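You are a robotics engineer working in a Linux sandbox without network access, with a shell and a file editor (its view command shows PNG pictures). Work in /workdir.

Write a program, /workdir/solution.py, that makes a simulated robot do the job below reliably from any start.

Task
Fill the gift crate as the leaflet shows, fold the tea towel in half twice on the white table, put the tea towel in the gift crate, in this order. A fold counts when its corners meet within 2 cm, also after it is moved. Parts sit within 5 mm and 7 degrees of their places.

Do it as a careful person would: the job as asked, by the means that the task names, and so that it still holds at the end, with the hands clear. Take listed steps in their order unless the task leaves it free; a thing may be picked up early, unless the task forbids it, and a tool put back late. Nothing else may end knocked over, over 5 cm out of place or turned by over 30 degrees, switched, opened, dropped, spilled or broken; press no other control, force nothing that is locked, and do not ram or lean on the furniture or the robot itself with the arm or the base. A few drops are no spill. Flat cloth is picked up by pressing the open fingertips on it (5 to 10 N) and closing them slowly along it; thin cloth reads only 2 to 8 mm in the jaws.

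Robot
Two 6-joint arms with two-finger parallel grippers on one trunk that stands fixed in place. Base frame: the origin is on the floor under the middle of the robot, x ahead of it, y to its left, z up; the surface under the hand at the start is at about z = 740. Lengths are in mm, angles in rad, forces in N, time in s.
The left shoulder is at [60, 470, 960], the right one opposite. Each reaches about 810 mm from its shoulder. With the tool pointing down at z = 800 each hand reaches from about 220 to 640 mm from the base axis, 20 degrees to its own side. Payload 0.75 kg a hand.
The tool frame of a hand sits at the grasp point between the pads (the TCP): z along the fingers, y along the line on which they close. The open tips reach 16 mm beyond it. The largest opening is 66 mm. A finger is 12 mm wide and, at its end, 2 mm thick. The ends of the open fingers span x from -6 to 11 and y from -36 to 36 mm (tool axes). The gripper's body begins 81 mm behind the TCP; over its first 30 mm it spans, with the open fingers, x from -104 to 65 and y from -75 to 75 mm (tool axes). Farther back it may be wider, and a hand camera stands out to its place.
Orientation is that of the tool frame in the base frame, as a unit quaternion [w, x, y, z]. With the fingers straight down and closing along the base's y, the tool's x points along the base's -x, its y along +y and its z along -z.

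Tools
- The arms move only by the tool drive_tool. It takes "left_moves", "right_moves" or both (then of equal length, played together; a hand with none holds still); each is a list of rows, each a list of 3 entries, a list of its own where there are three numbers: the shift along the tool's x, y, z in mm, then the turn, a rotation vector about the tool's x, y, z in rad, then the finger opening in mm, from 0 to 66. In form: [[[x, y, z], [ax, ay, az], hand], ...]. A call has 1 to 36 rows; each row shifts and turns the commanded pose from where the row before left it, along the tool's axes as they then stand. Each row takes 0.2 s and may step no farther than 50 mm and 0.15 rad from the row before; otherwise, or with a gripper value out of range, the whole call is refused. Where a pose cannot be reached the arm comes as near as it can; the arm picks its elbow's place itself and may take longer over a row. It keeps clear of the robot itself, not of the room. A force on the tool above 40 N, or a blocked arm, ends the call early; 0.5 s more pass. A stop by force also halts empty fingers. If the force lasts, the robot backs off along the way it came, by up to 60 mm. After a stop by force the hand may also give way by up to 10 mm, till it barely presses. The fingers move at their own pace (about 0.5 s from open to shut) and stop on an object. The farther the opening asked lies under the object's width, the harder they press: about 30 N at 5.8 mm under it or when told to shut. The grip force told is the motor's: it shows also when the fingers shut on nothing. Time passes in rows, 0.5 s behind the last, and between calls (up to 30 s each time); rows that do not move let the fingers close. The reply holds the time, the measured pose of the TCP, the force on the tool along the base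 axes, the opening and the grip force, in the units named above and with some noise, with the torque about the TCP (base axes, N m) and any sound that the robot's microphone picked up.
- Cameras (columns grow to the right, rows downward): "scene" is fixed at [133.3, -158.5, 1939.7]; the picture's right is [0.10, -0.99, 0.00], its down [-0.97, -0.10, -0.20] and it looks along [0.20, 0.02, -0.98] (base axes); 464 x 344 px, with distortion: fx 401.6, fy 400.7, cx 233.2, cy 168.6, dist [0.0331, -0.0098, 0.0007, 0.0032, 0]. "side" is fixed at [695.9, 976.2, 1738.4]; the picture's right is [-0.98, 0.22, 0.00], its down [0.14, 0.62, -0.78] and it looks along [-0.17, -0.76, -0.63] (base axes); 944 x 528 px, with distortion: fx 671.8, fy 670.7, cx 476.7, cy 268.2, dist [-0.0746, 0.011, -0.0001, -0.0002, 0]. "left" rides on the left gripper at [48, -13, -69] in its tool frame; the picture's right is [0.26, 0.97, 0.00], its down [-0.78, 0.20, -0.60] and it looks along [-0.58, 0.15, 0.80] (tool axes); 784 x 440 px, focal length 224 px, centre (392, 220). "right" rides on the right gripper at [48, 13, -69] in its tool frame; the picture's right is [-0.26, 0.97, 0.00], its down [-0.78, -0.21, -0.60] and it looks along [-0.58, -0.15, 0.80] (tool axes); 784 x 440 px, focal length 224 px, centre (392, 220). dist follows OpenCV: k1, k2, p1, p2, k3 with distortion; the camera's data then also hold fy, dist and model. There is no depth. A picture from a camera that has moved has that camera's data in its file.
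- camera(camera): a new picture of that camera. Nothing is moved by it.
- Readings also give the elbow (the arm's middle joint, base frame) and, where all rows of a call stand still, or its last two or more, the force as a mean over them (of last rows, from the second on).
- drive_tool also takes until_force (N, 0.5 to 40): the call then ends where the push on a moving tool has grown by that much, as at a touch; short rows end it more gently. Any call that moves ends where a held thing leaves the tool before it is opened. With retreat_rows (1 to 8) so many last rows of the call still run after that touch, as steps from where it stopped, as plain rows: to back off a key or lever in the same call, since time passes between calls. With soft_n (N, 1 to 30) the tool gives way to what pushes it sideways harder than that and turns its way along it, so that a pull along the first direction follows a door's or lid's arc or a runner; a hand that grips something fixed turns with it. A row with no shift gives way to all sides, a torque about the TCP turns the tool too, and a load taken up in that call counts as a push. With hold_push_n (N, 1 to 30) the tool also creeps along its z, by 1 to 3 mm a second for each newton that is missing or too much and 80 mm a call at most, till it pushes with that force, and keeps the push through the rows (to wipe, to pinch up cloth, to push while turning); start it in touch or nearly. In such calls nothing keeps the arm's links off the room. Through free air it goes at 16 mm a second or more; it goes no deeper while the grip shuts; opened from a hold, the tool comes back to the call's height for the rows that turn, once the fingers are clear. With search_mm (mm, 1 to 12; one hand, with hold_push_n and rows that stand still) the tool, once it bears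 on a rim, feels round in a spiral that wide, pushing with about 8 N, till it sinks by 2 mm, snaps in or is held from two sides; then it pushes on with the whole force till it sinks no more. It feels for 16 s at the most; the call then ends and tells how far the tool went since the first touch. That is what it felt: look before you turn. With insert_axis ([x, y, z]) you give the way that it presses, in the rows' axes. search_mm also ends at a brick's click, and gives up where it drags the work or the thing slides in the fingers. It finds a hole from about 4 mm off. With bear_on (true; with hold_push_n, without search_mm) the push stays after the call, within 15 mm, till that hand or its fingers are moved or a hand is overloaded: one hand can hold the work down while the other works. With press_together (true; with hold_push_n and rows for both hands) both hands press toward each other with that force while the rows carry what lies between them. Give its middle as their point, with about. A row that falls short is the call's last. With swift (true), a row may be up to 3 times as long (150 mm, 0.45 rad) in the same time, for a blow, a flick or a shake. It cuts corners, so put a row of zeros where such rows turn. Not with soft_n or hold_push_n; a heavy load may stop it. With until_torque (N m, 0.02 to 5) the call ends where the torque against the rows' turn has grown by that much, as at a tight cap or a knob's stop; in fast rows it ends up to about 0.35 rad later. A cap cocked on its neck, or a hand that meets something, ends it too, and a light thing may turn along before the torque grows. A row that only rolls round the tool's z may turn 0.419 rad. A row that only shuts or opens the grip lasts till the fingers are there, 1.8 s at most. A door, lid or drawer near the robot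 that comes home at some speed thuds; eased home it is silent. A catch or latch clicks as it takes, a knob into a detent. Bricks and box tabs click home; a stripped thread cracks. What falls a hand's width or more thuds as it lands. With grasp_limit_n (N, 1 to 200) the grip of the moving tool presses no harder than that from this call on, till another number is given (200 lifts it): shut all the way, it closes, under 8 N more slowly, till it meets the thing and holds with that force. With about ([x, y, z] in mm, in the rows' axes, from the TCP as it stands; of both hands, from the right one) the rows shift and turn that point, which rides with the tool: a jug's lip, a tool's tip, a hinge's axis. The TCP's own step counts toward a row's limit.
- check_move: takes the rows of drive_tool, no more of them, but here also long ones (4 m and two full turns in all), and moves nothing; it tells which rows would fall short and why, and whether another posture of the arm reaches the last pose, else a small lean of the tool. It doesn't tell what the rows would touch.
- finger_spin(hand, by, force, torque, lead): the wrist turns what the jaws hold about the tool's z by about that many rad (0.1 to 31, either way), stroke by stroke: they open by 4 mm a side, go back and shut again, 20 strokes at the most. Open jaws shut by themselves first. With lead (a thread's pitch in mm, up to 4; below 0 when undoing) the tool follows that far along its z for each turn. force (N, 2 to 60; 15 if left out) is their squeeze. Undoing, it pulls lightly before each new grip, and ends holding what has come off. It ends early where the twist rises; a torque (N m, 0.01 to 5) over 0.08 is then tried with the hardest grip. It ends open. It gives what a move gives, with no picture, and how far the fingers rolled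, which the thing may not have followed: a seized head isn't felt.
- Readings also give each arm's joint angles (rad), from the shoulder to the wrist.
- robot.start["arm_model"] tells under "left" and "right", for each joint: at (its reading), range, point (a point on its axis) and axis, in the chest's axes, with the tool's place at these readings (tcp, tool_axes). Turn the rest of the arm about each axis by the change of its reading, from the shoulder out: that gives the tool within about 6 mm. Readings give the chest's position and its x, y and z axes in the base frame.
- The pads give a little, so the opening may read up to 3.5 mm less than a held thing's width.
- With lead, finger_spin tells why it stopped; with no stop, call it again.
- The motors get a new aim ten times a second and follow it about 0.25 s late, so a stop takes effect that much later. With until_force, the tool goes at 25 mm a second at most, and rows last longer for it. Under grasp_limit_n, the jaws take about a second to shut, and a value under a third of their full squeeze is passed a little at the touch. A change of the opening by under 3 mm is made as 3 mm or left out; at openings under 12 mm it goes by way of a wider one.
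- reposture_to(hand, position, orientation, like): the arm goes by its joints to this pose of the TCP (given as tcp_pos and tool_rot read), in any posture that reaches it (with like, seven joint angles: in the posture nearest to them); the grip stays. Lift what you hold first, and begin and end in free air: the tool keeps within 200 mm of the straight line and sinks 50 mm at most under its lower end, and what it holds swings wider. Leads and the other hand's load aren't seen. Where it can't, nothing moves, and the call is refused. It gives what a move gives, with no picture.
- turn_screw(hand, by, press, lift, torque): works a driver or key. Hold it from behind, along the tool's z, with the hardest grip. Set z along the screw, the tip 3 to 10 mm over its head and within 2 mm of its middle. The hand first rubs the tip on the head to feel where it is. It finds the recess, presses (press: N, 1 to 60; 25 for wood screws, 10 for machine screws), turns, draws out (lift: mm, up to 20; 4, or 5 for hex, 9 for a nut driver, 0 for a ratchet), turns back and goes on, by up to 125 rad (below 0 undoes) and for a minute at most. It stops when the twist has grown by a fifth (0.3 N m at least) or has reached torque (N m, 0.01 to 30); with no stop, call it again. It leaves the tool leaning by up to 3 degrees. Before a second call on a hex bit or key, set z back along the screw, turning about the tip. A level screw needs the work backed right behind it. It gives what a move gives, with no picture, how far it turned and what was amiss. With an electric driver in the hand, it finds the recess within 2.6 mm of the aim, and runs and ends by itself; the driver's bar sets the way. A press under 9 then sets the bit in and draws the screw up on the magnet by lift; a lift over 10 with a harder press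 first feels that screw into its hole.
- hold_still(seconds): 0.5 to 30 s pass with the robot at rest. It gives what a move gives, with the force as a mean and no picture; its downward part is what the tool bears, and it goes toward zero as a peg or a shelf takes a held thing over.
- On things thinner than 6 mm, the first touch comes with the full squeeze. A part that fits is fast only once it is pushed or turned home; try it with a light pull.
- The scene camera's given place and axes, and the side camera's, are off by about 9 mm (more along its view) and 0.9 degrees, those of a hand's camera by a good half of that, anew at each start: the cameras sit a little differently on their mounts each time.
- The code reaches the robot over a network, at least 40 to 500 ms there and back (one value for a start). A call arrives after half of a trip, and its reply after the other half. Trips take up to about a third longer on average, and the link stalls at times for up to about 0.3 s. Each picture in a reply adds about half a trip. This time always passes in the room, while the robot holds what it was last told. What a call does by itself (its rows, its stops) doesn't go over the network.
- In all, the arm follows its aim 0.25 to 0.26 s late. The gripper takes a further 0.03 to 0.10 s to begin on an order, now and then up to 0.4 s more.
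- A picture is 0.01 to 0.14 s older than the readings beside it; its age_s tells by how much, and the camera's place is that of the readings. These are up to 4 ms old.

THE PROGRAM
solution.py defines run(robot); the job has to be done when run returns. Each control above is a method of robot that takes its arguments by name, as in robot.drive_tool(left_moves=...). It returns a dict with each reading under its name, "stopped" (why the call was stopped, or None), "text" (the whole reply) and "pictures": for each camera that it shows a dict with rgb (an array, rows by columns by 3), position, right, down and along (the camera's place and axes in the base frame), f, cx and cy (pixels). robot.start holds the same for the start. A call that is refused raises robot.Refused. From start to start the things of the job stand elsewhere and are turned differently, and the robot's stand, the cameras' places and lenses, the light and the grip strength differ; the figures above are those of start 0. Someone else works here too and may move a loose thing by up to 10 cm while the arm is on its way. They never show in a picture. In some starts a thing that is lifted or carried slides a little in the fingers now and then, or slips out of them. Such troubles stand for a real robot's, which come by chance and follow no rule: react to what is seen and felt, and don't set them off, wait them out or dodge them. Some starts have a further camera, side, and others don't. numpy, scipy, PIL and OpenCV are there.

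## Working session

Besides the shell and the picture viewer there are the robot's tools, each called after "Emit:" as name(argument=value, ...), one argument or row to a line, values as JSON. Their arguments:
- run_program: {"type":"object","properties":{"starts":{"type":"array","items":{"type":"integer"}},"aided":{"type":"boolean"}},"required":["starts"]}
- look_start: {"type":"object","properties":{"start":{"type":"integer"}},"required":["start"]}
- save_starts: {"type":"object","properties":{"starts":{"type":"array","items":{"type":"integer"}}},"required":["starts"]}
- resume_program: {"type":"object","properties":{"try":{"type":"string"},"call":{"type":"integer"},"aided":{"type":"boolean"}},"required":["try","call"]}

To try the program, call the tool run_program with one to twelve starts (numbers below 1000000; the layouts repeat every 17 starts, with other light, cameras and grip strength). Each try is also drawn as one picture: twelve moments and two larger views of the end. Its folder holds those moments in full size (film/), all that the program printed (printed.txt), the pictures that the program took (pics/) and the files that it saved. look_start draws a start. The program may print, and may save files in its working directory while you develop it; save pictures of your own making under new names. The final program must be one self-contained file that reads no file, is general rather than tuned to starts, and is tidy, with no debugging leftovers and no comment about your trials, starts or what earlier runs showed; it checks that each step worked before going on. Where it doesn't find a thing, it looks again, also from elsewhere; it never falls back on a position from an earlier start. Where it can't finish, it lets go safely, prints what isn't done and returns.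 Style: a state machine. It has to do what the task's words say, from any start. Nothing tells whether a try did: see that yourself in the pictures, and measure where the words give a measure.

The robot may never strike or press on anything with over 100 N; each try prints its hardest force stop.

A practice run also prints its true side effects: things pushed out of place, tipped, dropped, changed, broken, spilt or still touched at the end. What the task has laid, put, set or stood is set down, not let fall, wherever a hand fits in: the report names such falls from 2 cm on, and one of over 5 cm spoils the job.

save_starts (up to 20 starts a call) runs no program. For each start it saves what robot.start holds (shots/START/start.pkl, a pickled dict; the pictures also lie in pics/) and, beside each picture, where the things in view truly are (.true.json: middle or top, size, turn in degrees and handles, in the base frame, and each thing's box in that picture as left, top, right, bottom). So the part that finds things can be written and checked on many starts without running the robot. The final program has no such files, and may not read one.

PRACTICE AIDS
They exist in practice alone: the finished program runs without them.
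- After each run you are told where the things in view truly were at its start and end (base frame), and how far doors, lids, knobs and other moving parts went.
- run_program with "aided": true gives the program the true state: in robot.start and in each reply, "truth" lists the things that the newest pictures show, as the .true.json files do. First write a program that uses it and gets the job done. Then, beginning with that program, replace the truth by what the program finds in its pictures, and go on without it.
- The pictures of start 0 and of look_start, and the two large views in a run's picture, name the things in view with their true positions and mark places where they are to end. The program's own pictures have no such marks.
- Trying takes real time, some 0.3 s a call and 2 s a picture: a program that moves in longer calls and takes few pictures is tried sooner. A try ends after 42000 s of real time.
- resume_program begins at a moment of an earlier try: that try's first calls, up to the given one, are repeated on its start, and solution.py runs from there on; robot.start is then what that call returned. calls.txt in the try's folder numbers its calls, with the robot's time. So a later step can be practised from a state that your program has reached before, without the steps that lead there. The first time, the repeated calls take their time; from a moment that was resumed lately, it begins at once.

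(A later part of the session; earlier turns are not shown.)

Emit:
run_program(
  starts=[391,399],
  aided=false,
)

```text
start 391: the program ran to its end; ended at 952 s after 515 calls; force stops 0; side effects: none; picture: runs/062_start391/film.png
truly, at the start (base frame, mm): gift crate middle [435.0, -477.0, 760.0], turned 89.0 degrees; crate divider middle [405.0, 265.0, 767.0], turned -156.0 degrees; rhubarb sauce jar middle [480.0, -222.0, 768.0], turned 139.0 degrees; chia jam jar middle [489.0, -75.0, 768.0], turned 174.0 degrees; maple syrup jar middle [676.0, -356.0, 768.0], turned -68.0 degrees; chutney jar middle [568.0, -186.0, 768.0], turned 53.0 degrees; jam spoon middle [516.0, 164.0, 804.0], turned -68.0 degrees; syrup dipper middle [537.0, 112.0, 800.0], turned -68.0 degrees; tea towel middle [377.0, 31.0, 761.0], its own corners [[489.0, 39.0, 741.0], [388.0, 41.0, 741.0], [265.0, -34.0, 741.0], [336.0, 56.0, 791.0]], 18% lying open; white table top [530.0, -100.0, 740.0], turned 90.0 degrees; gift crate top [465.0, -477.0, 746.0], turned -91.0 degrees; slotted block middle [405.0, 265.0, 749.0], turned -66.0 degrees
truly, at the end (base frame, mm): gift crate middle [439.0, -477.0, 760.0], turned 89.0 degrees; crate divider middle [371.0, -475.0, 767.0], turned 89.0 degrees; rhubarb sauce jar middle [339.0, -544.0, 774.0], turned 109.0 degrees; chia jam jar middle [340.0, -489.0, 774.0], turned -4.0 degrees; maple syrup jar middle [341.0, -435.0, 774.0], turned 142.0 degrees; chutney jar middle [342.0, -380.0, 774.0], turned -22.0 degrees; jam spoon middle [351.0, -583.0, 798.0], turned 89.0 degrees; syrup dipper middle [320.0, -584.0, 795.0], turned -123.0 degrees; tea towel middle [467.0, -483.0, 752.0], its own corners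 [[520.0, -375.0, 760.0], [534.0, -386.0, 747.0], [537.0, -385.0, 751.0], [530.0, -377.0, 753.0]], 25% lying open; white table top [530.0, -100.0, 740.0], turned 90.0 degrees; gift crate top [469.0, -477.0, 746.0], turned -91.0 degrees
The crate is filled, and the folded towel lies in it.

start 399: the program ran to its end; ended at 918 s after 627 calls; force stops 0; side effects: none; picture: runs/062_start399/film.png
truly, at the start (base frame, mm): gift crate middle [439.0, -323.0, 760.0], turned -102.0 degrees; crate divider middle [429.0, 268.0, 767.0], turned -168.0 degrees; rhubarb sauce jar middle [585.0, -69.0, 768.0], turned -98.0 degrees; chia jam jar middle [735.0, -275.0, 768.0], turned -9.0 degrees; maple syrup jar middle [658.0, -400.0, 768.0], turned -178.0 degrees; chutney jar middle [446.0, -74.0, 768.0], turned 105.0 degrees; jam spoon middle [613.0, 380.0, 804.0], turned -100.0 degrees; syrup dipper middle [603.0, 325.0, 800.0], turned -100.0 degrees; tea towel middle [423.0, 112.0, 761.0], its own corners [[527.0, 140.0, 741.0], [464.0, 181.0, 741.0], [304.0, 34.0, 741.0], [395.0, 124.0, 776.0]], 19% lying open; white table top [530.0, 0.0, 740.0], turned 90.0 degrees; gift crate top [410.0, -317.0, 746.0], turned 78.0 degrees; slotted block middle [429.0, 268.0, 749.0], turned -78.0 degrees; gift crate leaflet middle [734.0, 36.0, 873.0], turned -90.0 degrees
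truly, at the end (base frame, mm): gift crate middle [441.0, -344.0, 760.0], turned -102.0 degrees; crate divider middle [508.0, -359.0, 767.0], turned 78.0 degrees; rhubarb sauce jar middle [555.0, -303.0, 774.0], turned 180.0 degrees; chia jam jar middle [539.0, -354.0, 774.0], turned 99.0 degrees; maple syrup jar middle [528.0, -408.0, 774.0], turned -145.0 degrees; chutney jar middle [517.0, -461.0, 774.0], turned 17.0 degrees; jam spoon middle [549.0, -257.0, 798.0], turned -103.0 degrees; syrup dipper middle [579.0, -265.0, 795.0], turned 17.0 degrees; tea towel middle [413.0, -342.0, 752.0], its own corners [[506.0, -264.0, 755.0], [502.0, -266.0, 747.0], [504.0, -266.0, 751.0], [507.0, -262.0, 752.0]], 25% lying open; white table top [530.0, 0.0, 740.0], turned 90.0 degrees; gift crate top [412.0, -338.0, 746.0], turned 78.0 degrees
truly, parts that move: door lever turns from 0 (shut) to 40 (open) degrees: -0 at the start, -0 to -0 on the way, -0 at the end
The crate is filled, and the folded towel lies in it.
```

```bash
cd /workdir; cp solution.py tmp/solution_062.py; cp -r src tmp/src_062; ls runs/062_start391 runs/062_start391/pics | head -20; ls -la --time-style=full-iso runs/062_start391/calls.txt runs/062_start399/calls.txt
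```

```text
runs/062_start391:
calls.txt
film
film.png
pics
printed.txt
solution.py

runs/062_start391/pics:
000_left.json
000_left.png
000_right.json
000_right.png
000_scene.json
000_scene.png
000_side.json
000_side.png
004_scene.json
004_scene.png
006_scene.json
-rw-r--r-- 1 agent agent 11134 1970-01-01 00:00:00.000000000 +0000 runs/062_start391/calls.txt
-rw-r--r-- 1 agent agent 13419 1970-01-01 00:00:00.000000000 +0000 runs/062_start399/calls.txt
```

View /workdir/runs/062_start391/film.png

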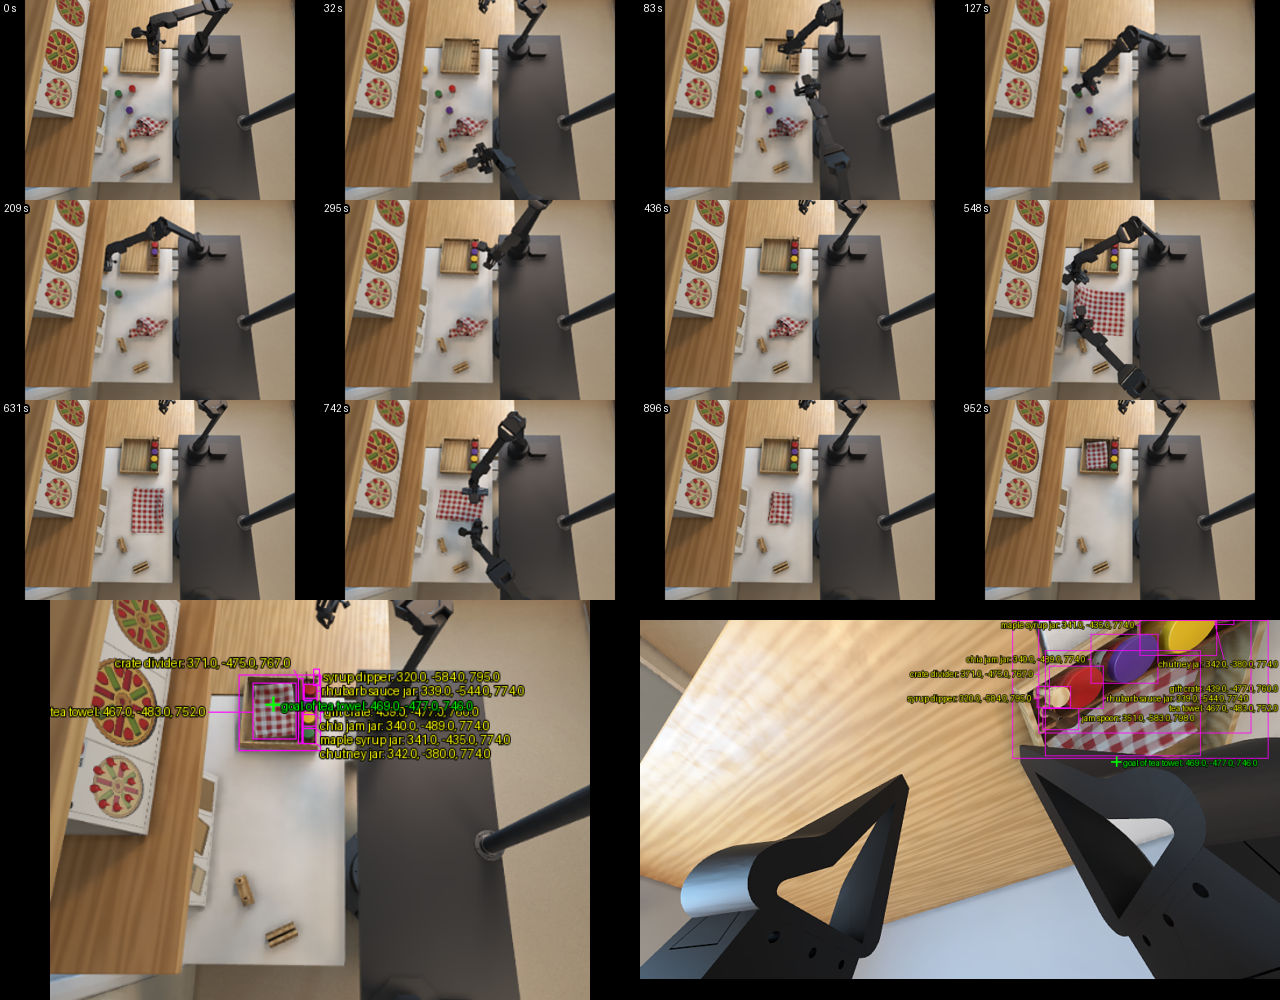

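```bash
cd /workdir; ls -ld --time-style=full-iso runs/062* runs/062_start391/* runs/061_start377 solution.py; sed -n 130,400p src/i_towel.py
```

```text
drwxr-xr-x 5 agent agent    4096 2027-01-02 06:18:40.505424419 +0000 runs/061_start377
drwxr-xr-x 4 agent agent    4096 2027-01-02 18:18:09.291002204 +0000 runs/062_start391
-rw-r--r-- 1 agent agent   11134 1970-01-01 00:00:00.000000000 +0000 runs/062_start391/calls.txt
drwxr-xr-x 2 agent agent    4096 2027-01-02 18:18:09.211002201 +0000 runs/062_start391/film
-rw-r--r-- 1 agent agent 1236596 1970-01-01 00:00:00.000000000 +0000 runs/062_start391/film.png
drwxr-xr-x 2 agent agent   12288 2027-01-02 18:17:39.863770586 +0000 runs/062_start391/pics
-rw-r--r-- 1 agent agent      54 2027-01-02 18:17:41.910462084 +0000 runs/062_start391/printed.txt
-rw-r--r-- 1 agent agent  164548 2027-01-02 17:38:25.793475949 +0000 runs/062_start391/solution.py
drwxr-xr-x 4 agent agent    4096 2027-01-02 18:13:19.738991621 +0000 runs/062_start399
-rw-r--r-- 1 agent agent  164548 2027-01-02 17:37:51.180292633 +0000 solution.py
def glide(paths, goals, step):
    """Extend paths in step with each other: the fingertips go straight while the wrists turn evenly."""
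    rows = math.ceil(max(norm(gap(path.end, goals[path.arm]) * (1, 1, 1, 150, 150, 150)) for path in paths) / step + 0.01)
    return [path.glide(goals[path.arm], NIP, rows) for path in paths]


class Hands:
    """The two hands as they deal with cloth."""

    def __init__(self, bench):
        self.bench = bench
        self.left, self.right = bench.arms
        self.yaws = {}  # for each hand that holds the towel, how it is turned

    def obstacles(self):
        return [(ROOM, pose(-20 * UP)), (STAND, pose())] + self.bench.things()

    def hold_poses(self, arm, point, yaw, before, steady=None):
        """(cost, pose) for the ways to hold the fingertips at a point, if need be with a `steady` lean."""
        way = heading(point - arm.shoulder)
        for lean, to, turn in itertools.product(np.arange(0, 1.45, 0.12), (way, way - 0.5, way + 0.5, yaw), (0, -0.4, 0.4)):
            T = tips_at(point, downward(yaw + turn, lean, to))
            tilt = abs(lean - 0.35) if steady is None else 8 * norm(T[:3, 2] - downward(yaw, steady)[:, 2])
            yield arm.strain(T) + tilt + 5 * abs(turn) + 2 * norm(gap(before, T)[3:]), T

    def pinch_poses(self, arm, pinch):
        """(cost, pose) for the ways to have the fingertips meet on the table, best at one of the pinch's yaws."""
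        layers = max(pinch.drop, 0)
        for yaw, turn, lean in itertools.product(pinch.yaws, np.arange(-3, 4) * 0.2, np.arange(-0.36, 1, 0.12)):
            T = tips_at(pinch.point + (2 + layers / 2 + max(3 * lean, -9 * lean)) * UP, downward(yaw + turn, lean))
            above = shifted(opened(T, pinch, pinch.opening), 50 * UP)
            yield arm.strain(T) + arm.strain(above) / 3 + abs(lean - 0.4) + (layers + 3 * (lean < 0.1)) * abs(lean - 0.12) + 8 * turn ** 2, T

    def wedged(self, frame, point, opening=0.0, roll=0.0):
        """The pose of a hand that points into a frame from the left, as flat as it can, with its lower fingertip at a point."""
        for pitch in np.arange(0.3, 1, 0.015):
            R = frame[:3, :3] @ rot(pitch * EX) @ SIDEWAYS @ rot(-roll * UP)
            T = pose(apply(frame, point) - R @ (TIP - np.sign(R[2, 1]) * opening / 2 * EY), R)
            if apply(T, PALM)[:, 2].min() > TABLE + 9 and clearance(hand(opening), T, self.bench.things(), 16) > 15:
                dbg('  wedged', np.round(point), round(pitch, 2), self.left.strain(T))  # DEV
                return T
        raise Trouble("the hand cannot get there")

    def choose(self, offers, before=None, opening=AJAR):
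        """One pose from each arm's offers: the cheapest that keep clear of the room and of the other hand.

        The hands also keep clear of each other on their way from the poses `before`.
        """
        shape = hand(opening)
        obstacles = self.obstacles() + [(shape, shifted(arm.pose, -sink * UP))
                                        for arm in self.bench.arms if arm not in offers for sink in (0, 30, 60)]
        ranked = [sorted((option for option in offer if option[0] < math.inf), key=lambda option: option[0])
                  for offer in offers.values()]
        clear = [itertools.islice((option for option in options if clearance(shape, option[1], obstacles, 13) > 12), 40)
                 for options in ranked]

        def apart(poses, share=0.0):
            first, *others = [nudged(T, share * gap(T, earlier)) for T, earlier in zip(poses, before or poses)]
            return clearance(shape, first, [(shape, T) for T in others])
        for choice in sorted(itertools.product(*clear), key=lambda choice: sum(cost for cost, _ in choice)):
            poses = [T for _, T in choice]
            if apart(poses) > 24 and min(apart(poses, 0.35), apart(poses, 0.65)) > 12:
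                return dict(zip(offers, poses))
        raise Trouble("the hands cannot get there")

    def play(self, *paths):
        """Cloth that shifts in the fingers may stop a call, so go on for as long as they still feel it."""
        for _ in range(8):
            stopped = self.bench.run(*paths)
            if any(arm.width < CLOTH for arm in self.yaws):
                raise Trouble("it has left the fingers")
            if not stopped:
                return
            if "left the tool" not in stopped:
                break
        raise Trouble(stopped)

    def draw(self, *stops, step=28.0, rest=0, steady=None):
        """Take the hands that hold the towel through stops, each a point for every such hand, the left first."""
        paths = [Path(arm) for arm in self.bench.arms if arm in self.yaws]
        for points in stops:
            begins = [apply(path.end, NIP) for path in paths]
            turns = [wrap(self.yaws[path.arm] + path.arm.outward * 0.7) - wrap(tool_yaw(path.end) + path.arm.outward * 0.7)
                     for path in paths]
            legs = math.ceil(max(*map(norm, np.subtract(points, begins) / 150), *map(abs, turns)) + 0.01)
            for left in np.linspace(1, 0, legs + 1)[1:]:
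                offers = {path.arm: self.hold_poses(path.arm, point + left * (begin - point),
                                                    self.yaws[path.arm] - left * turn, path.end, steady)
                          for path, point, begin, turn in zip(paths, points, begins, turns)}
                glide(paths, self.choose(offers, [path.end for path in paths]), step)
        self.play(*(path.wait(rest) for path in paths))
        dbg('  drew', [path.arm.width for path in paths], *[tips(path.arm).round() for path in paths], '|', *own())  # DEV

    def aim(self, pinches):
        """For each arm, the pose at which its fingers meet in a pinch."""
        goals = self.choose({arm: self.pinch_poses(arm, pinch) for arm, pinch in pinches.items()})
        dbg('  aim', *[(arm.side, apply(T, NIP).round(), round(tool_yaw(T) / DEG), round(math.acos(-T[2, 2]) / DEG)) for arm, T in goals.items()])  # DEV
        return goals

    def hover(self, poses, height=20.0, step=16.0):
        self.play(*glide([Path(arm) for arm in poses], {arm: shifted(T, height * UP) for arm, T in poses.items()}, step))

    def pressing(self, steps, force, approaches=None):
        """Come close to the cloth. Gives paths that press the fingertips on it and go through (pose, opening) steps."""
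        self.hover({arm: stops[0][0] for arm, stops in steps.items()} | (approaches or {}))
        self.bench.settle(*steps, tries=1)
        paths = []
        for arm, stops in steps.items():
            poses = [T for T, _ in stops]
            pushes = [push(arm, T, force, slide) for T, slide in zip(poses, np.gradient([apply(T, NIP) for T in poses], axis=0))]
            paths.append(Path(arm).line(poses[0], 5).by(pushes[0], 5))
            for i, (T, opening) in enumerate(stops[1:], 1):
                paths[-1].open(opening).add(shifted(T, pushes[i] - i / len(stops) * UP))
        return paths

    def pinch(self, pinches, force=9.0, lift=30 * UP):
        """Pinch the cloth up. The hands that catch it are noted in `yaws`."""
        goals = self.aim(pinches)
        steps = {}
        for arm, pinch in pinches.items():
            lead = -3 * (pinch.drop > 0) * pinch.away  # the bare table holds the outer finger back
            steps[arm] = [(shifted(opened(goals[arm], pinch, opening), lead * (1 - opening / pinch.opening)), opening)
                          for opening in (*np.arange(pinch.opening, 13, -4), 0)]
        for arm, ((T, opening), *_) in reversed(steps.items()):
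            self.bench.go(arm, shifted(T, 55 * UP), opening)
        paths = self.pressing(steps, force)
        with contextlib.suppress(Trouble):  # thick cloth may push back too hard
            self.play(*paths)
        dbg('  pressed', *[(arm.width, arm.grasp, (tips(arm) - apply(T, NIP)).round(), round(arm.force[2])) for arm, T in goals.items()], *own())  # DEV
        # Fingers that the table has held back shut fully only on a new order.
        self.play(*(Path(arm).open(0).line(T, 10).open(4).wait(1).open(0).wait(1) for arm, T in goals.items()))
        for roll in (0.3, -0.3, 0.45):  # a crease that stands across the jaws props them open until it is tipped over
            propped = {arm: T for arm, T in goals.items() if arm.width > pinches[arm].thickest}
            if propped: [self.bench.look(arm) for arm in propped]; dbg('  propped', roll, [arm.width for arm in goals])  # DEV
            self.play(*(Path(arm).open(arm.width + 10).wait(1).line(tips_at(apply(T, NIP) + UP, T[:3, :3] @ rot(roll * EX)), 20)
                        .open(0).wait(1).line(T, 20) for arm, T in propped.items()))
        self.play(*(Path(arm).by(lift, 10) for arm in goals))
        self.yaws.update({arm: tool_yaw(T) for arm, T in goals.items() if arm.width > CLOTH})
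        [self.bench.look(arm) for arm in goals]; dbg('  lifted', [arm.width for arm in goals], *own())  # DEV

    def unpinch(self, pinches, dangling=False):
        """Set the cloth down and open the fingers: the inner one holds it, the outer one brushes the pinch flat."""
        goals = {arm: shifted(T, UP) for arm, T in self.aim(pinches).items()}
        approaches = {arm: slanted(T, pinches[arm].away) for arm, T in goals.items() if dangling}
        paths = self.pressing({arm: [(opened(goals[arm], pinch._replace(drop=-1), opening), opening)
                                     for opening in (0, *np.arange(14, pinch.opening + 4, 5))]
                               for arm, pinch in pinches.items()}, 3.0,
                              {arm: T for arm, T in approaches.items() if arm.strain(shifted(T, 20 * UP)) < math.inf})
        self.yaws = {}
        self.play(*paths)
        [self.bench.look(arm) for arm in goals]; dbg('  opened', *[g6(gap(arm.goal, arm.pose)) for arm in goals], *own(), gaps())  # DEV
        self.play(*(Path(arm).by(24 * UP, 8).by(-50 * arm.goal[:3, 2], 25) for arm in goals))
        [self.bench.look(arm) for arm in goals]  # DEV

    def release(self, *arms):
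        self.yaws = {arm: yaw for arm, yaw in self.yaws.items() if arm not in arms}
        away = {arm: unit(UP - 2 * arm.goal[:3, 2]) for arm in arms}
        self.play(*(Path(arm).open(AJAR).wait(1).by(24 * away[arm], 8).by(45 * away[arm], 25) for arm in arms))

    def pat(self, walks):
        """Chase the slack out of the cloth: each hand presses its shut fingertips on some points in turn."""
        paths = []
        for arm, points in walks.items():
            axis = np.cross(unit(at_height(points[0] - arm.shoulder, 0)), UP)
            R = min((rot(lean * axis) @ arm.goal[:3, :3] for lean in np.arange(0, 0.7, 0.1)),
                    key=lambda R: sum(arm.strain(tips_at(point + z * UP, R)) == math.inf for point in points for z in (0, 60)))
            poses = [tips_at(point + 4 * UP, R) for point in points]
            paths.append(Path(arm).open(0).wait(2).line(pose(at_height(poses[0][:3, 3], arm.goal[2, 3]), R), 25))
            paths[-1].line(shifted(poses[0], 10 * UP), rows=4)
            for T in poses:
                paths[-1].add(shifted(T, 10 * UP)).add(shifted(T, push(arm, T, 4, 0 * UP))).wait(1).add(shifted(T, 12 * UP))
        self.play(*(path.by(45 * UP, 15) for path in paths))
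        [self.bench.look(arm) for arm in walks]; dbg('  patted', *[arm.width for arm in walks], *own(), stack())  # DEV

    def shove(self, places, spots):
        """Slide the flat towel through some places, with each hand's fingertips pressed on a spot of it."""
        track = places[:1]
        for place in places[1:]:
            begin, way = track[-1], gap(track[-1], place)
            rows = math.ceil(norm(way * (1, 1, 1, 0, 0, 130)) / 11)
            track += [nudged(begin, way * (i + 1) / rows) for i in range(rows)]

        def touching(arm, place, spot, yaw):
            point = apply(place, spot)
            reach = at_height(point - arm.shoulder, 0)
            lean = (0.12 + 0.75 * ramp(norm(reach), 470, 730)) * unit(reach) - 0.3 * ramp(point[0], 310, 240) * EX
            return tips_at(point, downward(heading(place[:3, 0]) + yaw, norm(lean), heading(lean)))

        def tours(arm, spot):
            for yaw in np.arange(16) * math.pi / 8:
                poses = [touching(arm, place, spot, yaw) for place in track]
                strain = max(map(arm.strain, poses))
                if strain < math.inf and all(clearance(hand(0), T, self.obstacles()) > 14 for T in poses):
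                    yield strain, poses
        for (_, left), (_, right) in sorted(itertools.product(*map(tours, self.bench.arms, spots)),
                                            key=lambda pair: pair[0][0] + pair[1][0]):
            if all(clearance(hand(0), A, [(hand(0), B)]) > 24 for A, B in zip(left, right)):
                break
        else:
            raise Trouble("the hands cannot get there")
        steps = {self.left: [(T, 0) for T in left], self.right: [(T, 0) for T in right]}
        dbg('  shove', *[max(arm.strain(T) for T, _ in steps[arm]) for arm in steps], min(clearance(hand(0), A, [(hand(0), B)], 60) for (A, _), (B, _) in zip(*steps.values())))  # DEV
        for arm, stops in steps.items():
            self.bench.go(arm, shifted(stops[0][0], 55 * UP), 0)
        self.play(*(path.line(steps[path.arm][-1][0], 10).by(50 * UP, 12) for path in self.pressing(steps, 4.0)))
        dbg('SHOVED', *own(), stack())  # DEV

    def stretch(self, most):
        """Move the hands apart until the cloth holds them back, or are `most` apart. Gives the length between them."""
        def apart(poses):
            return apply(poses[0], NIP) - apply(poses[1], NIP)
        lags = []
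        while True:
            told = apart([arm.goal for arm in self.bench.arms])
            span = norm(apart([arm.pose for arm in self.bench.arms]))
            lags.append(norm(told) - span)
            if norm(told) > most - 5 or lags[-1] > min(lags) + 10:
                dbg('  stretch', span, np.round(lags), self.left.force, self.right.force, *own())  # DEV
                return span
            more = min(22, most - norm(told)) / 2
            self.play(*(Path(arm).by(arm.outward * more * unit(told)) for arm in self.bench.arms))

    def facing(self, arm, point, distance, aside, lean):
        """A pose with the fingertips some way before a point in the air, about `aside` from the arm's own way."""
        offers = []
        for turn, more in itertools.product((0, -0.2, 0.2, -0.4, 0.4), (0, -0.15, 0.15, -0.3, 0.3)):
            way = heading(point - arm.shoulder) - arm.outward * aside + turn
            T = tips_at(point - distance * toward(way), downward(way, lean + more))
            offers.append((arm.strain(T) + 5 * abs(turn) + 5 * abs(more), T))
        return self.choose({arm: offers})[arm]

    def lowest_in(self, arm, guess):
        """The eye of a hand's camera, and the point beside a guess in whose line the towel's lowest corner hangs, or None."""
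        view = self.bench.look(arm)
        rows, columns = np.nonzero(self.bench.towel_pixels(view))
        points = view.on_plane(np.c_[columns, rows], guess, at_height(guess - view.eye, 0))
        points = points[np.linalg.norm((points - guess)[:, :2], axis=1) < 150]
        if len(points) < 100:
            return None
        return view.eye, points[np.linalg.norm(points - points[points[:, 2].argmin()], axis=1) < 32].mean(0)

    def catch(self, holder, taker):
        """Take the lowest corner of the hanging towel, found from three sides. Tells whether that worked; None if it is too high."""
        bench, sights = self.bench, []
        point = at_height(tips(holder), TABLE + 170)
        for distance, rise, aside, lean in ((170, -20, 0, 0.8), (120, -50, -0.55, 0.8), (120, -50, 0.55, 0.8), (60, -8, 0.55, 1.2)):
            bench.go(taker, self.facing(taker, point + rise * UP, distance, aside, lean), OPEN)
            sights.append(self.lowest_in(taker, point))
            if sights[-1] is None:
                return None if len(sights) == 1 else False
            point, miss = crossing(sights[-3:]) if len(sights) > 1 else (sights[0][1], 0)
            if norm((point - tips(holder))[:2]) > 150 or point[2] < TABLE + 60:
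                return False
            if len(sights) == 1 and point[2] > TABLE + 260:
                return None
        dbg('  lowest', point.round(), miss, 'true', (min(own(), key=lambda c: c[2]) - point).round())  # DEV
        T = backed(tips_at(point, taker.goal[:3, :3]), -12)
        if miss > 15 or taker.strain(T) == math.inf:
            return False
        self.play(Path(taker).line(T, 15))
        bench.settle(taker, within=3, tries=1)
        self.play(Path(taker).open(0).wait(1))
        bench.look(taker); dbg('  caught', taker.width, *own())  # DEV
        if taker.width < CLOTH:
            self.play(Path(taker).open(OPEN).line(backed(T, 80), 30))
            return False
        self.yaws[taker] = tool_yaw(T)
        return True


class Folder(Hands):
```

```bash
cd /workdir; sed -n 60,130p src/i_towel.py; sed -n 400,697p src/i_towel.py
```

```text
def widened(pinch, extra):
    return pinch._replace(point=pinch.point + extra * (vec(1, 1, 0) - pinch.away), opening=pinch.opening + extra)


def at_corner(corner, pinch):
    yaw = heading(corner.inward) - math.pi / 4
    return pinch._replace(point=apply(level(corner.tip, yaw), pinch.point), yaws=np.add(pinch.yaws, yaw),
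                          away=rot(yaw * UP) @ pinch.away)


def crossing(lines):
    """The point nearest to some lines, each given by two points, and how far the farthest passes from it."""
    across = [np.eye(3) - np.outer(unit(b - a), unit(b - a)) for a, b in lines]
    point = np.linalg.lstsq(sum(across), sum(M @ a for M, (a, _) in zip(across, lines)), rcond=None)[0]
    return point, max(norm(M @ (point - a)) for M, (a, _) in zip(across, lines))


def corner_of(points, outward):
    """The corner of a patch that lies farthest in a direction: the tightest right angle around it."""
    tip = points[(points @ outward).argmax()]
    close = points[np.linalg.norm(points - tip, axis=1) < 60] - tip
    wedges = []
    for angle in heading(-close.mean(0)) + np.linspace(-0.5, 0.5, 41):
        normals = np.array([toward(angle - math.pi / 4), toward(angle + math.pi / 4)])
        apex = (close @ normals.T).max(0) @ normals
        wedges.append((norm(apex) + 5 * norm(toward(angle) + unit(close.mean(0))), apex, -toward(angle)))
    _, apex, inward = cheapest(wedges)
    return Corner(at_height(tip + apex * min(1, 6 / (norm(apex) + 1e-6)), TABLE), inward, norm(apex))


def checked_corner(view, corner, stripes, height, reach):
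    """(doubt, corner) for the place within reach of a corner where the top layer's checks look as they do at a corner.

    The red `stripes` begin so far along the corner's right and left edge.
    """
    redness = 1 - np.exp(view.shades[..., 1] - view.shades[..., 0])
    checks = np.add.outer(*[np.float32((np.arange(44) + 0.5 - begin) % (2 * STRIPE) < STRIPE) for begin in stripes])
    plan, options = floor_plan((0.5 - reach,) * 2, (reach + 44,) * 2, 1.0, height), []
    for turn in np.linspace(-0.24, 0.24, 13):
        frame = level(corner.tip, heading(corner.inward) - math.pi / 4 + turn)
        scores = cv2.matchTemplate(np.nan_to_num(view.read(redness, apply(frame, plan)), nan=0.35),
                                   cv2.GaussianBlur(checks, (0, 0), 1), cv2.TM_CCOEFF_NORMED)
        x, y = np.unravel_index(scores.argmax(), scores.shape)
        options.append((1 - scores.max(), corner._replace(tip=apply(frame, (x - reach, y - reach, 0)))))
    return cheapest(options)


def end_stripes(begins):
    """Where the red stripes begin at the left and the right corner of an end, given that across and along the towel on the left."""
    return begins, (begins[1], begins[0] + STRIPE)


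def squared(left, right):
    """The two corners of an edge, each pointing as that edge demands."""
    along = unit(left.tip - right.tip)
    across = np.cross(along, UP) * np.sign(left.inward[0] + right.inward[0])
    return [corner._replace(inward=unit(across - side * along)) for corner, side in ((left, 1), (right, -1))]


def edge(middle, width, facing=1):
    """The left and right corner of an edge that faces the robot, or with `facing` -1 away from it."""
    return [Corner(middle + side * width / 2 * EY, unit((facing, -side, 0))) for side in (1, -1)]


def lie_flat(corners):
    """Whether the corners of a short edge are sharp and as far apart as they should be."""
    return abs(norm(corners[0].tip - corners[1].tip) - TOWEL_WIDTH) < 22 and max(corner.blunt for corner in corners) < 19


def glide(paths, goals, step):
class Folder(Hands):
    def __init__(self, bench):
        super().__init__(bench)
        self.site = None  # the middle of the line on which the corners are to lie, along the table's near edge
        self.swaps = self.flips = self.hangs = 0  # how often it has changed hands, changed ends and been hung up again
        self.peels = self.refolds = 0  # how often the folded towel's corners have been lifted, and the first fold undone
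        self.span = None  # the length of cloth between the hands
        self.corners = None  # the two near corners of the towel where it lies, the left first
        self.pinches = {}  # for each hand that has pinched a flat corner, how
        self.stripes = None  # where the red stripes begin at the corner that the left hand has pinched
        self.place = None  # the pose of the folded towel's middle, with x pointing from its corners to the last fold
        self.leading = None  # the way from there to the edge that is held
        self.restarts, self.uneven, self.stowed = 0, False, False

    def abreast(self, x, y, height, apart=None):
        return [self.site + (x, y + side * (apart or self.span) / 2, height) for side in (1, -1)]

    def farthest(self, x, y):
        """How far, up to x, both hands can go beyond the site."""
        x = min(x, 580 - self.site[0])
        while max(norm((point - arm.shoulder)[:2]) for arm, point in zip(self.bench.arms, self.abreast(x, y, 0))) > 700:
            x -= 10
        return x

    def patch(self, view):
        points = self.bench.towel_points(view)
        if len(points) < 300:
            raise Trouble("the towel is not to be seen")
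        return points

    def corner_in(self, view, expected, reach=110.0, height=2.0):
        """The corner that a view shows near an expected one, and whether all around its tip is in sight."""
        points = self.bench.towel_points(view, near(pose(expected.tip), reach + 12), 1.0, TABLE + height)
        if len(points) < 300:
            return expected, False
        found = corner_of(points, -expected.inward)
        around = found.tip + [6 * toward(angle) for angle in range(6)]
        clear = view.shows(around).all() and abs(found.tip - expected.tip).max() < reach
        blur = 1.3 * norm(found.tip - view.eye) / view.focal[0]
        found = found._replace(tip=found.tip + blur * found.inward)
        dbg('  corner', view.arm and view.arm.side, clear, found.tip[:2].round(), round(heading(found.inward) / DEG), round(found.blunt), 'true', (min(own(), key=lambda c: norm(c - found.tip)) - found.tip).round())  # DEV
        return found, clear

    def view_corner(self, arm, corner, reach=110.0):
        """Look closely for the corner that is expected to lie like this one. Gives the view and the corner."""
        seen = corner
        for distance in (200, 300, 220):
            view = self.bench.peek(arm, seen.tip, distance, lean=0.2)
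            seen, clear = self.corner_in(view, Corner(seen.tip, corner.inward), reach)
            if clear:
                return view, seen
        raise Trouble("a corner is not to be seen")

    def find_corner(self, arm, corner, reach=110.0):
        return self.view_corner(arm, corner, reach)[1]

    def look_down(self, arm, corner):
        self.bench.go(arm, overhead(arm, corner.tip + 40 * corner.inward, 200), OPEN)
        return self.bench.look(arm)

    def choose_site(self):
        """Choose where to fold. Gives how far the crate has to go to the right for that."""
        bench = self.bench
        x, crate = bench.edges[0] + 40, apply(bench.crate, CRATE.points)[:, 1].max()
        others = np.vstack([apply(bench.fixtures[model], model.points) for model in (HOLDER, BLOCK)])[:, :2]

        def cost(y):
            room = np.linalg.norm(others - (x + 130, y), axis=1).min()
            return abs(y) / 100 + 2 * ramp(room, 245, 195) ** 2 + 20 * ramp(room, 200, 100) + (crate > y - 215)
        y = min(range(-110, 90, 10), key=cost)
        self.site = vec(x, y, TABLE)
        dbg('site', self.site, np.linalg.norm(others - (x + 130, y), axis=1).min(), crate)  # DEV
        return crate - (y - 235) if crate > y - 215 else 0

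    def lift_towel(self):
        """Take the heap by the part that sticks out most."""
        bench = self.bench
        bench.park()
        middle = self.patch(bench.look()).mean(0)
        arm = self.left if middle[1] > 0 else self.right
        self.swaps, self.flips, self.hangs, self.refolds, self.pinches = 0, 0, 0, 0, {}
        for attempt in range(4):
            points = self.patch(bench.peek(arm, middle - 30 * EX, 330, lean=0.05))
            middle = points.mean(0)
            bench.heap = []
            if abs(apply(inv(bench.crate), middle)[:2]).max() < Crate.INNER:
                self.unstow(arm, middle, attempt)
            else:
                room = at_floor(bench.free_space(bench.things()), points)
                end = points[np.argmax(np.linalg.norm(points - middle, axis=1) + 3 * np.minimum(room, 25)
                                       - 0.3 * np.linalg.norm(points - arm.shoulder, axis=1))]
                inward = unit(points[np.linalg.norm(points - end, axis=1) < 50].mean(0) - end)
                self.pinch({arm: Pinch(at_height(end, TABLE) + (26 + 8 * attempt) * inward, range(6), 40 + 8 * attempt)},
                           4 + 2 * attempt)
                if self.yaws:
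                    self.draw([at_height(middle, TABLE + 220)], step=35)
            if self.yaws:
                return State.TAKE_DIAGONAL
        raise Trouble("the fingers do not catch it")

    def unstow(self, arm, middle, attempt):
        """Lift the towel straight out of the crate."""
        bench = self.bench
        for part in bench.parts:
            part.checked = False
        middle = (middle + apply(bench.crate, COMPARTMENT)) / 2
        self.pinch({arm: Pinch(at_height(middle, TABLE + Crate.FLOOR + 4), range(6), 44 + 6 * attempt)}, 6 + 2 * attempt)
        if self.yaws:
            self.draw([at_height(middle, TABLE + 340)], [vec(380, middle[1] + 70, TABLE + 520)], step=16)

    def take_diagonal(self):
        """Let the towel hang from one hand and take its lowest corner with the other, until they hold a diagonal."""
        bench = self.bench
        (holder,) = self.yaws
        taker, x, y = bench.other(holder), 360 - self.site[0], 50 - self.site[1]
        height, self.swaps = DIAGONAL + 80, self.swaps + 1
        for yaw in (1, 2.3, -0.3, 1.7, 0.4, 1) * (self.swaps < 6):
            self.yaws[holder] = -holder.outward * yaw
            self.draw([self.site + (x, y, height)], step=35, rest=3)
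            caught = self.catch(holder, taker)
            if caught:
                break
            height = max(height - 130 * (caught is None), 330)
        else:
            raise Trouble("the fingers do not catch it")
        self.draw(self.abreast(x, y, 330, min(norm(tips(holder) - tips(taker)) - 25, DIAGONAL - 95)), step=35)
        self.span = self.stretch(DIAGONAL - 55) - 15
        if self.span > TOWEL_LENGTH - 30 and (taker is self.right or self.swaps > 1):
            return State.TAKE_EDGE
        return self.pass_to(taker, x, y, 280)

    def let_down(self, y, hanging):
        """Let the end of the towel down in front of the table."""
        gap_x = max(-110, 180 - self.site[0])
        for x, z, step, rest in ((0, 45, 32, 0), (gap_x, 40, 14, 4), (gap_x, -45, 20, 0)):
            left, right = self.abreast(x, y, hanging + z)
            left[0] = max(left[0], 180 + 90 * ramp(left[1], 300, 400))  # clear of its own shoulder
            self.draw([left, right], step=step, rest=rest)

    def lay(self, y, hanging):
        """Draw the towel over the table's edge, so that its end trails flat. Gives a view from above."""
        far = self.farthest(0.8 * hanging, y)
        height = hanging * (math.sqrt(0.02 + 1.35 * (1 - far / hanging)) - 0.14)
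        self.let_down(y, hanging)
        self.draw(self.abreast(20, y, height), self.abreast(far, y, height), step=22)
        for _ in range(3):
            view = self.bench.look()
            lack = self.site[0] - np.percentile(self.patch(view)[:, 0], 0.2)
            dbg('  laid', far, height, lack)  # DEV
            if lack < 20 or height > hanging - 70:
                break
            height += min(lack, 45)
            self.draw(self.abreast(far, y, height), step=15)
        return view

    def find_end(self, view):
        """Find the corners of the end that trails over the table. Tells whether they lie flat."""
        x = np.percentile(self.patch(view)[:, 0], 3)
        seen = [self.corner_in(view, corner) for corner in edge(vec(x, *self.site[1:]), TOWEL_WIDTH)]
        (left, left_clear), (right, right_clear) = seen
        if left_clear and not right_clear:
            right = Corner(left.tip + TOWEL_WIDTH * toward(heading(left.inward) - math.pi / 4), EX)
        elif right_clear and not left_clear:
            left = Corner(right.tip + TOWEL_WIDTH * toward(heading(right.inward) + math.pi / 4), EX)
        self.corners = squared(left, right)
        return lie_flat(self.corners)

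    def take_edge(self):
        """Held along its diagonal, the towel trails its other two corners over the table. Pinch the right one."""
        y = self.span / 2 - 130
        points = self.patch(self.lay(y, TOWEL_WIDTH * TOWEL_LENGTH / DIAGONAL))
        inward = unit((1, 0.4, 0))
        peak = Corner(points[(points @ inward).argmin()], inward)
        self.draw([vec(tips(self.left)[0], self.site[1] + 175, TABLE + 45), tips(self.right)])
        self.release(self.left)
        for extra in (0, 6, 12):
            peak = self.find_corner(self.left, Corner(peak.tip, inward), 60)
            yaws = heading(peak.inward) + vec(-135, -45, 45, 135) * DEG
            self.pinch({self.left: Pinch(peak.tip + (33 + extra) * peak.inward, yaws, 34 + extra)})
            if self.left in self.yaws:
                break
        else:
            raise Trouble("the fingers do not catch it")
        self.yaws = {self.left: max(-1.6, self.yaws[self.left] - 0.8), self.right: 0.9}
        self.draw([at_height(tips(arm), TABLE + 200) for arm in self.bench.arms], self.abreast(100, 0, TOWEL_LENGTH - 10, 205))
        self.span = self.stretch(TOWEL_WIDTH - 30) - 10
        return State.SPREAD if self.span > TOWEL_WIDTH - 85 else self.hang_again()

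    def hang_again(self):
        """The towel is twisted or held by a long edge: let it hang from the left hand's corner alone."""
        self.hangs += 1
        if self.hangs > 3:
            raise Trouble("it does not lie flat")
        self.draw(self.abreast(80, 0, TOWEL_LENGTH - 20), step=35)
        self.swaps, self.flips, self.pinches = 0, 0, {}
        return self.pass_to(self.left, 80, 0, 330)

    def pass_to(self, keeper, x, y, height):
        """Raise the hand that keeps the towel, and let the other one go."""
        other, slope = self.bench.other(keeper), self.span / 2.2 * unit((0, 1, keeper.outward))
        self.draw([self.site + (x, y, height) + side * slope for side in (1, -1)], step=35)
        self.release(other)
        self.bench.withdraw(other, vec(0, 120 * other.outward, 40), 40)
        return State.TAKE_DIAGONAL

    def spread(self):
        """Lay the towel's lower end down. Unless all four corners are fit for the fold, take it by that end next."""
        if self.find_end(self.lay(0, TOWEL_LENGTH - 45)) and self.pinches:
            return State.FIRST_FOLD
        left, right = (corner.tip for corner in self.corners)
        self.flips += 1
        if self.flips > 3 or abs(norm(left - right) - TOWEL_WIDTH + 30) > 70 or (left + right)[0] / 2 > self.site[0] + 120:
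            return self.hang_again()
        far = self.farthest(240, 0)
        self.draw(self.abreast(far, 0, 70), self.abreast(far - 35, 0, 22))
        self.release(*self.bench.arms)
        return State.TAKE_END

    def take_corners(self, corners, pinches):
        """Pinch the two corners of an edge, with a wider bite where that fails, and note how they are held."""
        for extra in (0, 3, 6):
            todo = {}
            for arm, corner, pinch in zip(self.bench.arms, corners, pinches):
                if arm not in self.yaws:
                    self.pinches[arm] = widened(pinch, extra)
                    todo[arm] = at_corner(self.find_corner(arm, corner, 60) if extra else corner, self.pinches[arm])
            self.pinch(todo)
            for arm in todo.keys() & self.yaws.keys():
                self.pinches[arm] = self.pinches[arm]._replace(yaws=self.pinches[arm].yaws + (self.yaws[arm] - todo[arm].yaws))
            if len(self.yaws) == 2:
                self.span = norm(tips(self.left) - tips(self.right))
                return
        raise Trouble("the fingers do not catch it")

    def meeting(self, corners, short=0.0):
        """The pinches that put the held corners on these, or `short` of them."""
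        shift = short * unit(corners[0].inward + corners[1].inward)
        return {arm: at_corner(corner._replace(tip=corner.tip + shift), self.pinches[arm])
                for arm, corner in zip(self.bench.arms, corners)}

    def take_end(self):
        """Pinch the near corners, placed by their checks, and lift the towel by them."""
        views, corners = zip(*map(self.view_corner, self.bench.arms, self.corners))
        corners, options = squared(*corners), []
        for begins in itertools.product((6, 24), (12, 30)):
            doubts, found = zip(*(checked_corner(*each, 2, 7) for each in zip(views, corners, end_stripes(begins))))
            options.append((np.mean(doubts), vec(*begins), found, doubts))
        doubt, self.stripes, found, doubts = cheapest(options)
        dbg('  checks', self.stripes, vec(*doubts), sorted(round(o[0], 2) for o in options)[1], *[(a.tip - b.tip)[:2].round() for a, b in zip(found, corners)], 'true', *[(min(own(), key=lambda c: norm(c - f.tip)) - f.tip).round() for f in found])  # DEV
        flat = lie_flat(corners) and max(doubts) < 0.3 + 0.1 * self.flips
        return self.lift_end(squared(*found) if flat else corners, flat)

    def lift_end(self, corners, flat):
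        self.take_corners(corners, FLAT_PINCHES)
        if not flat:
            self.pinches = {}
        self.draw(self.abreast(90, 0, 250), self.abreast(80, 0, TOWEL_LENGTH), step=32)
        return State.SPREAD

    def follow_corners(self, patterns=(None, None)):
        """Look with both hands at the corners that lie under them. Gives how far the left one has moved."""
        before, found = self.corners, []
        for arm, corner, stripes in zip(self.bench.arms, before, patterns):
            view = self.bench.look(arm)
            close, clear = self.corner_in(view, corner, 22)
            doubt, checked = (1, None) if stripes is None else checked_corner(view, corner, stripes, 2, 16)
            if checked: dbg('  checks', arm.side, doubt, 'true', (min(own(), key=lambda c: norm(c - checked.tip)) - checked.tip).round())  # DEV
            found.append(checked if doubt < 0.3 else close if clear else corner)
        self.corners = squared(*found)
        return self.corners[0].tip - before[0].tip

    def measure_fold(self, size):
        """See from above that the folded towel has its size, and where it lies."""
        self.bench.park()
        middle, sides, angle = cv2.minAreaRect(self.patch(self.bench.look())[:, :2].astype(np.float32))
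        dbg('FOLDED', np.round(sorted(sides)), *own(), stack())  # DEV
        if abs(np.subtract(sorted(sides), size) - 5).max() > 28:
            raise Trouble("the fold is not even")
        yaw = heading(self.place[:3, 0])
        self.place = level((*middle, TABLE), yaw + wrap(angle * DEG - yaw, math.pi / 2))

    def over(self, short, height):
        """Where the hands are on their way to the corners that lie."""
        return [pinch.point + height * UP for pinch in self.meeting(self.corners, short).values()]

    def first_fold(self):
        behind = (tips(self.left) - self.over(0, 0)[0])[0]
        self.draw(self.over(min(behind, 165), 125), self.over(60, 55), step=18)
        self.hover(self.aim(self.meeting(self.corners, 18)), 32)
        self.follow_corners(end_stripes(self.stripes + (0, STRIPE)))
        # The cloth gathers between the hands. Some of that is of use on the right, where the second fold evens it out.
        left, right = self.corners
        pinches = self.meeting([left._replace(tip=left.tip + 7 * unit(left.tip - right.tip)), right], -1)
        self.unpinch(pinches, dangling=True)
        dbg('F1 unpinched', stack())  # DEV
        self.pat({arm: [pinch.point + along * pinch.away for along in (5, 15, 25, 35)] for arm, pinch in pinches.items()})
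        return State.CHECK_FIRST
```

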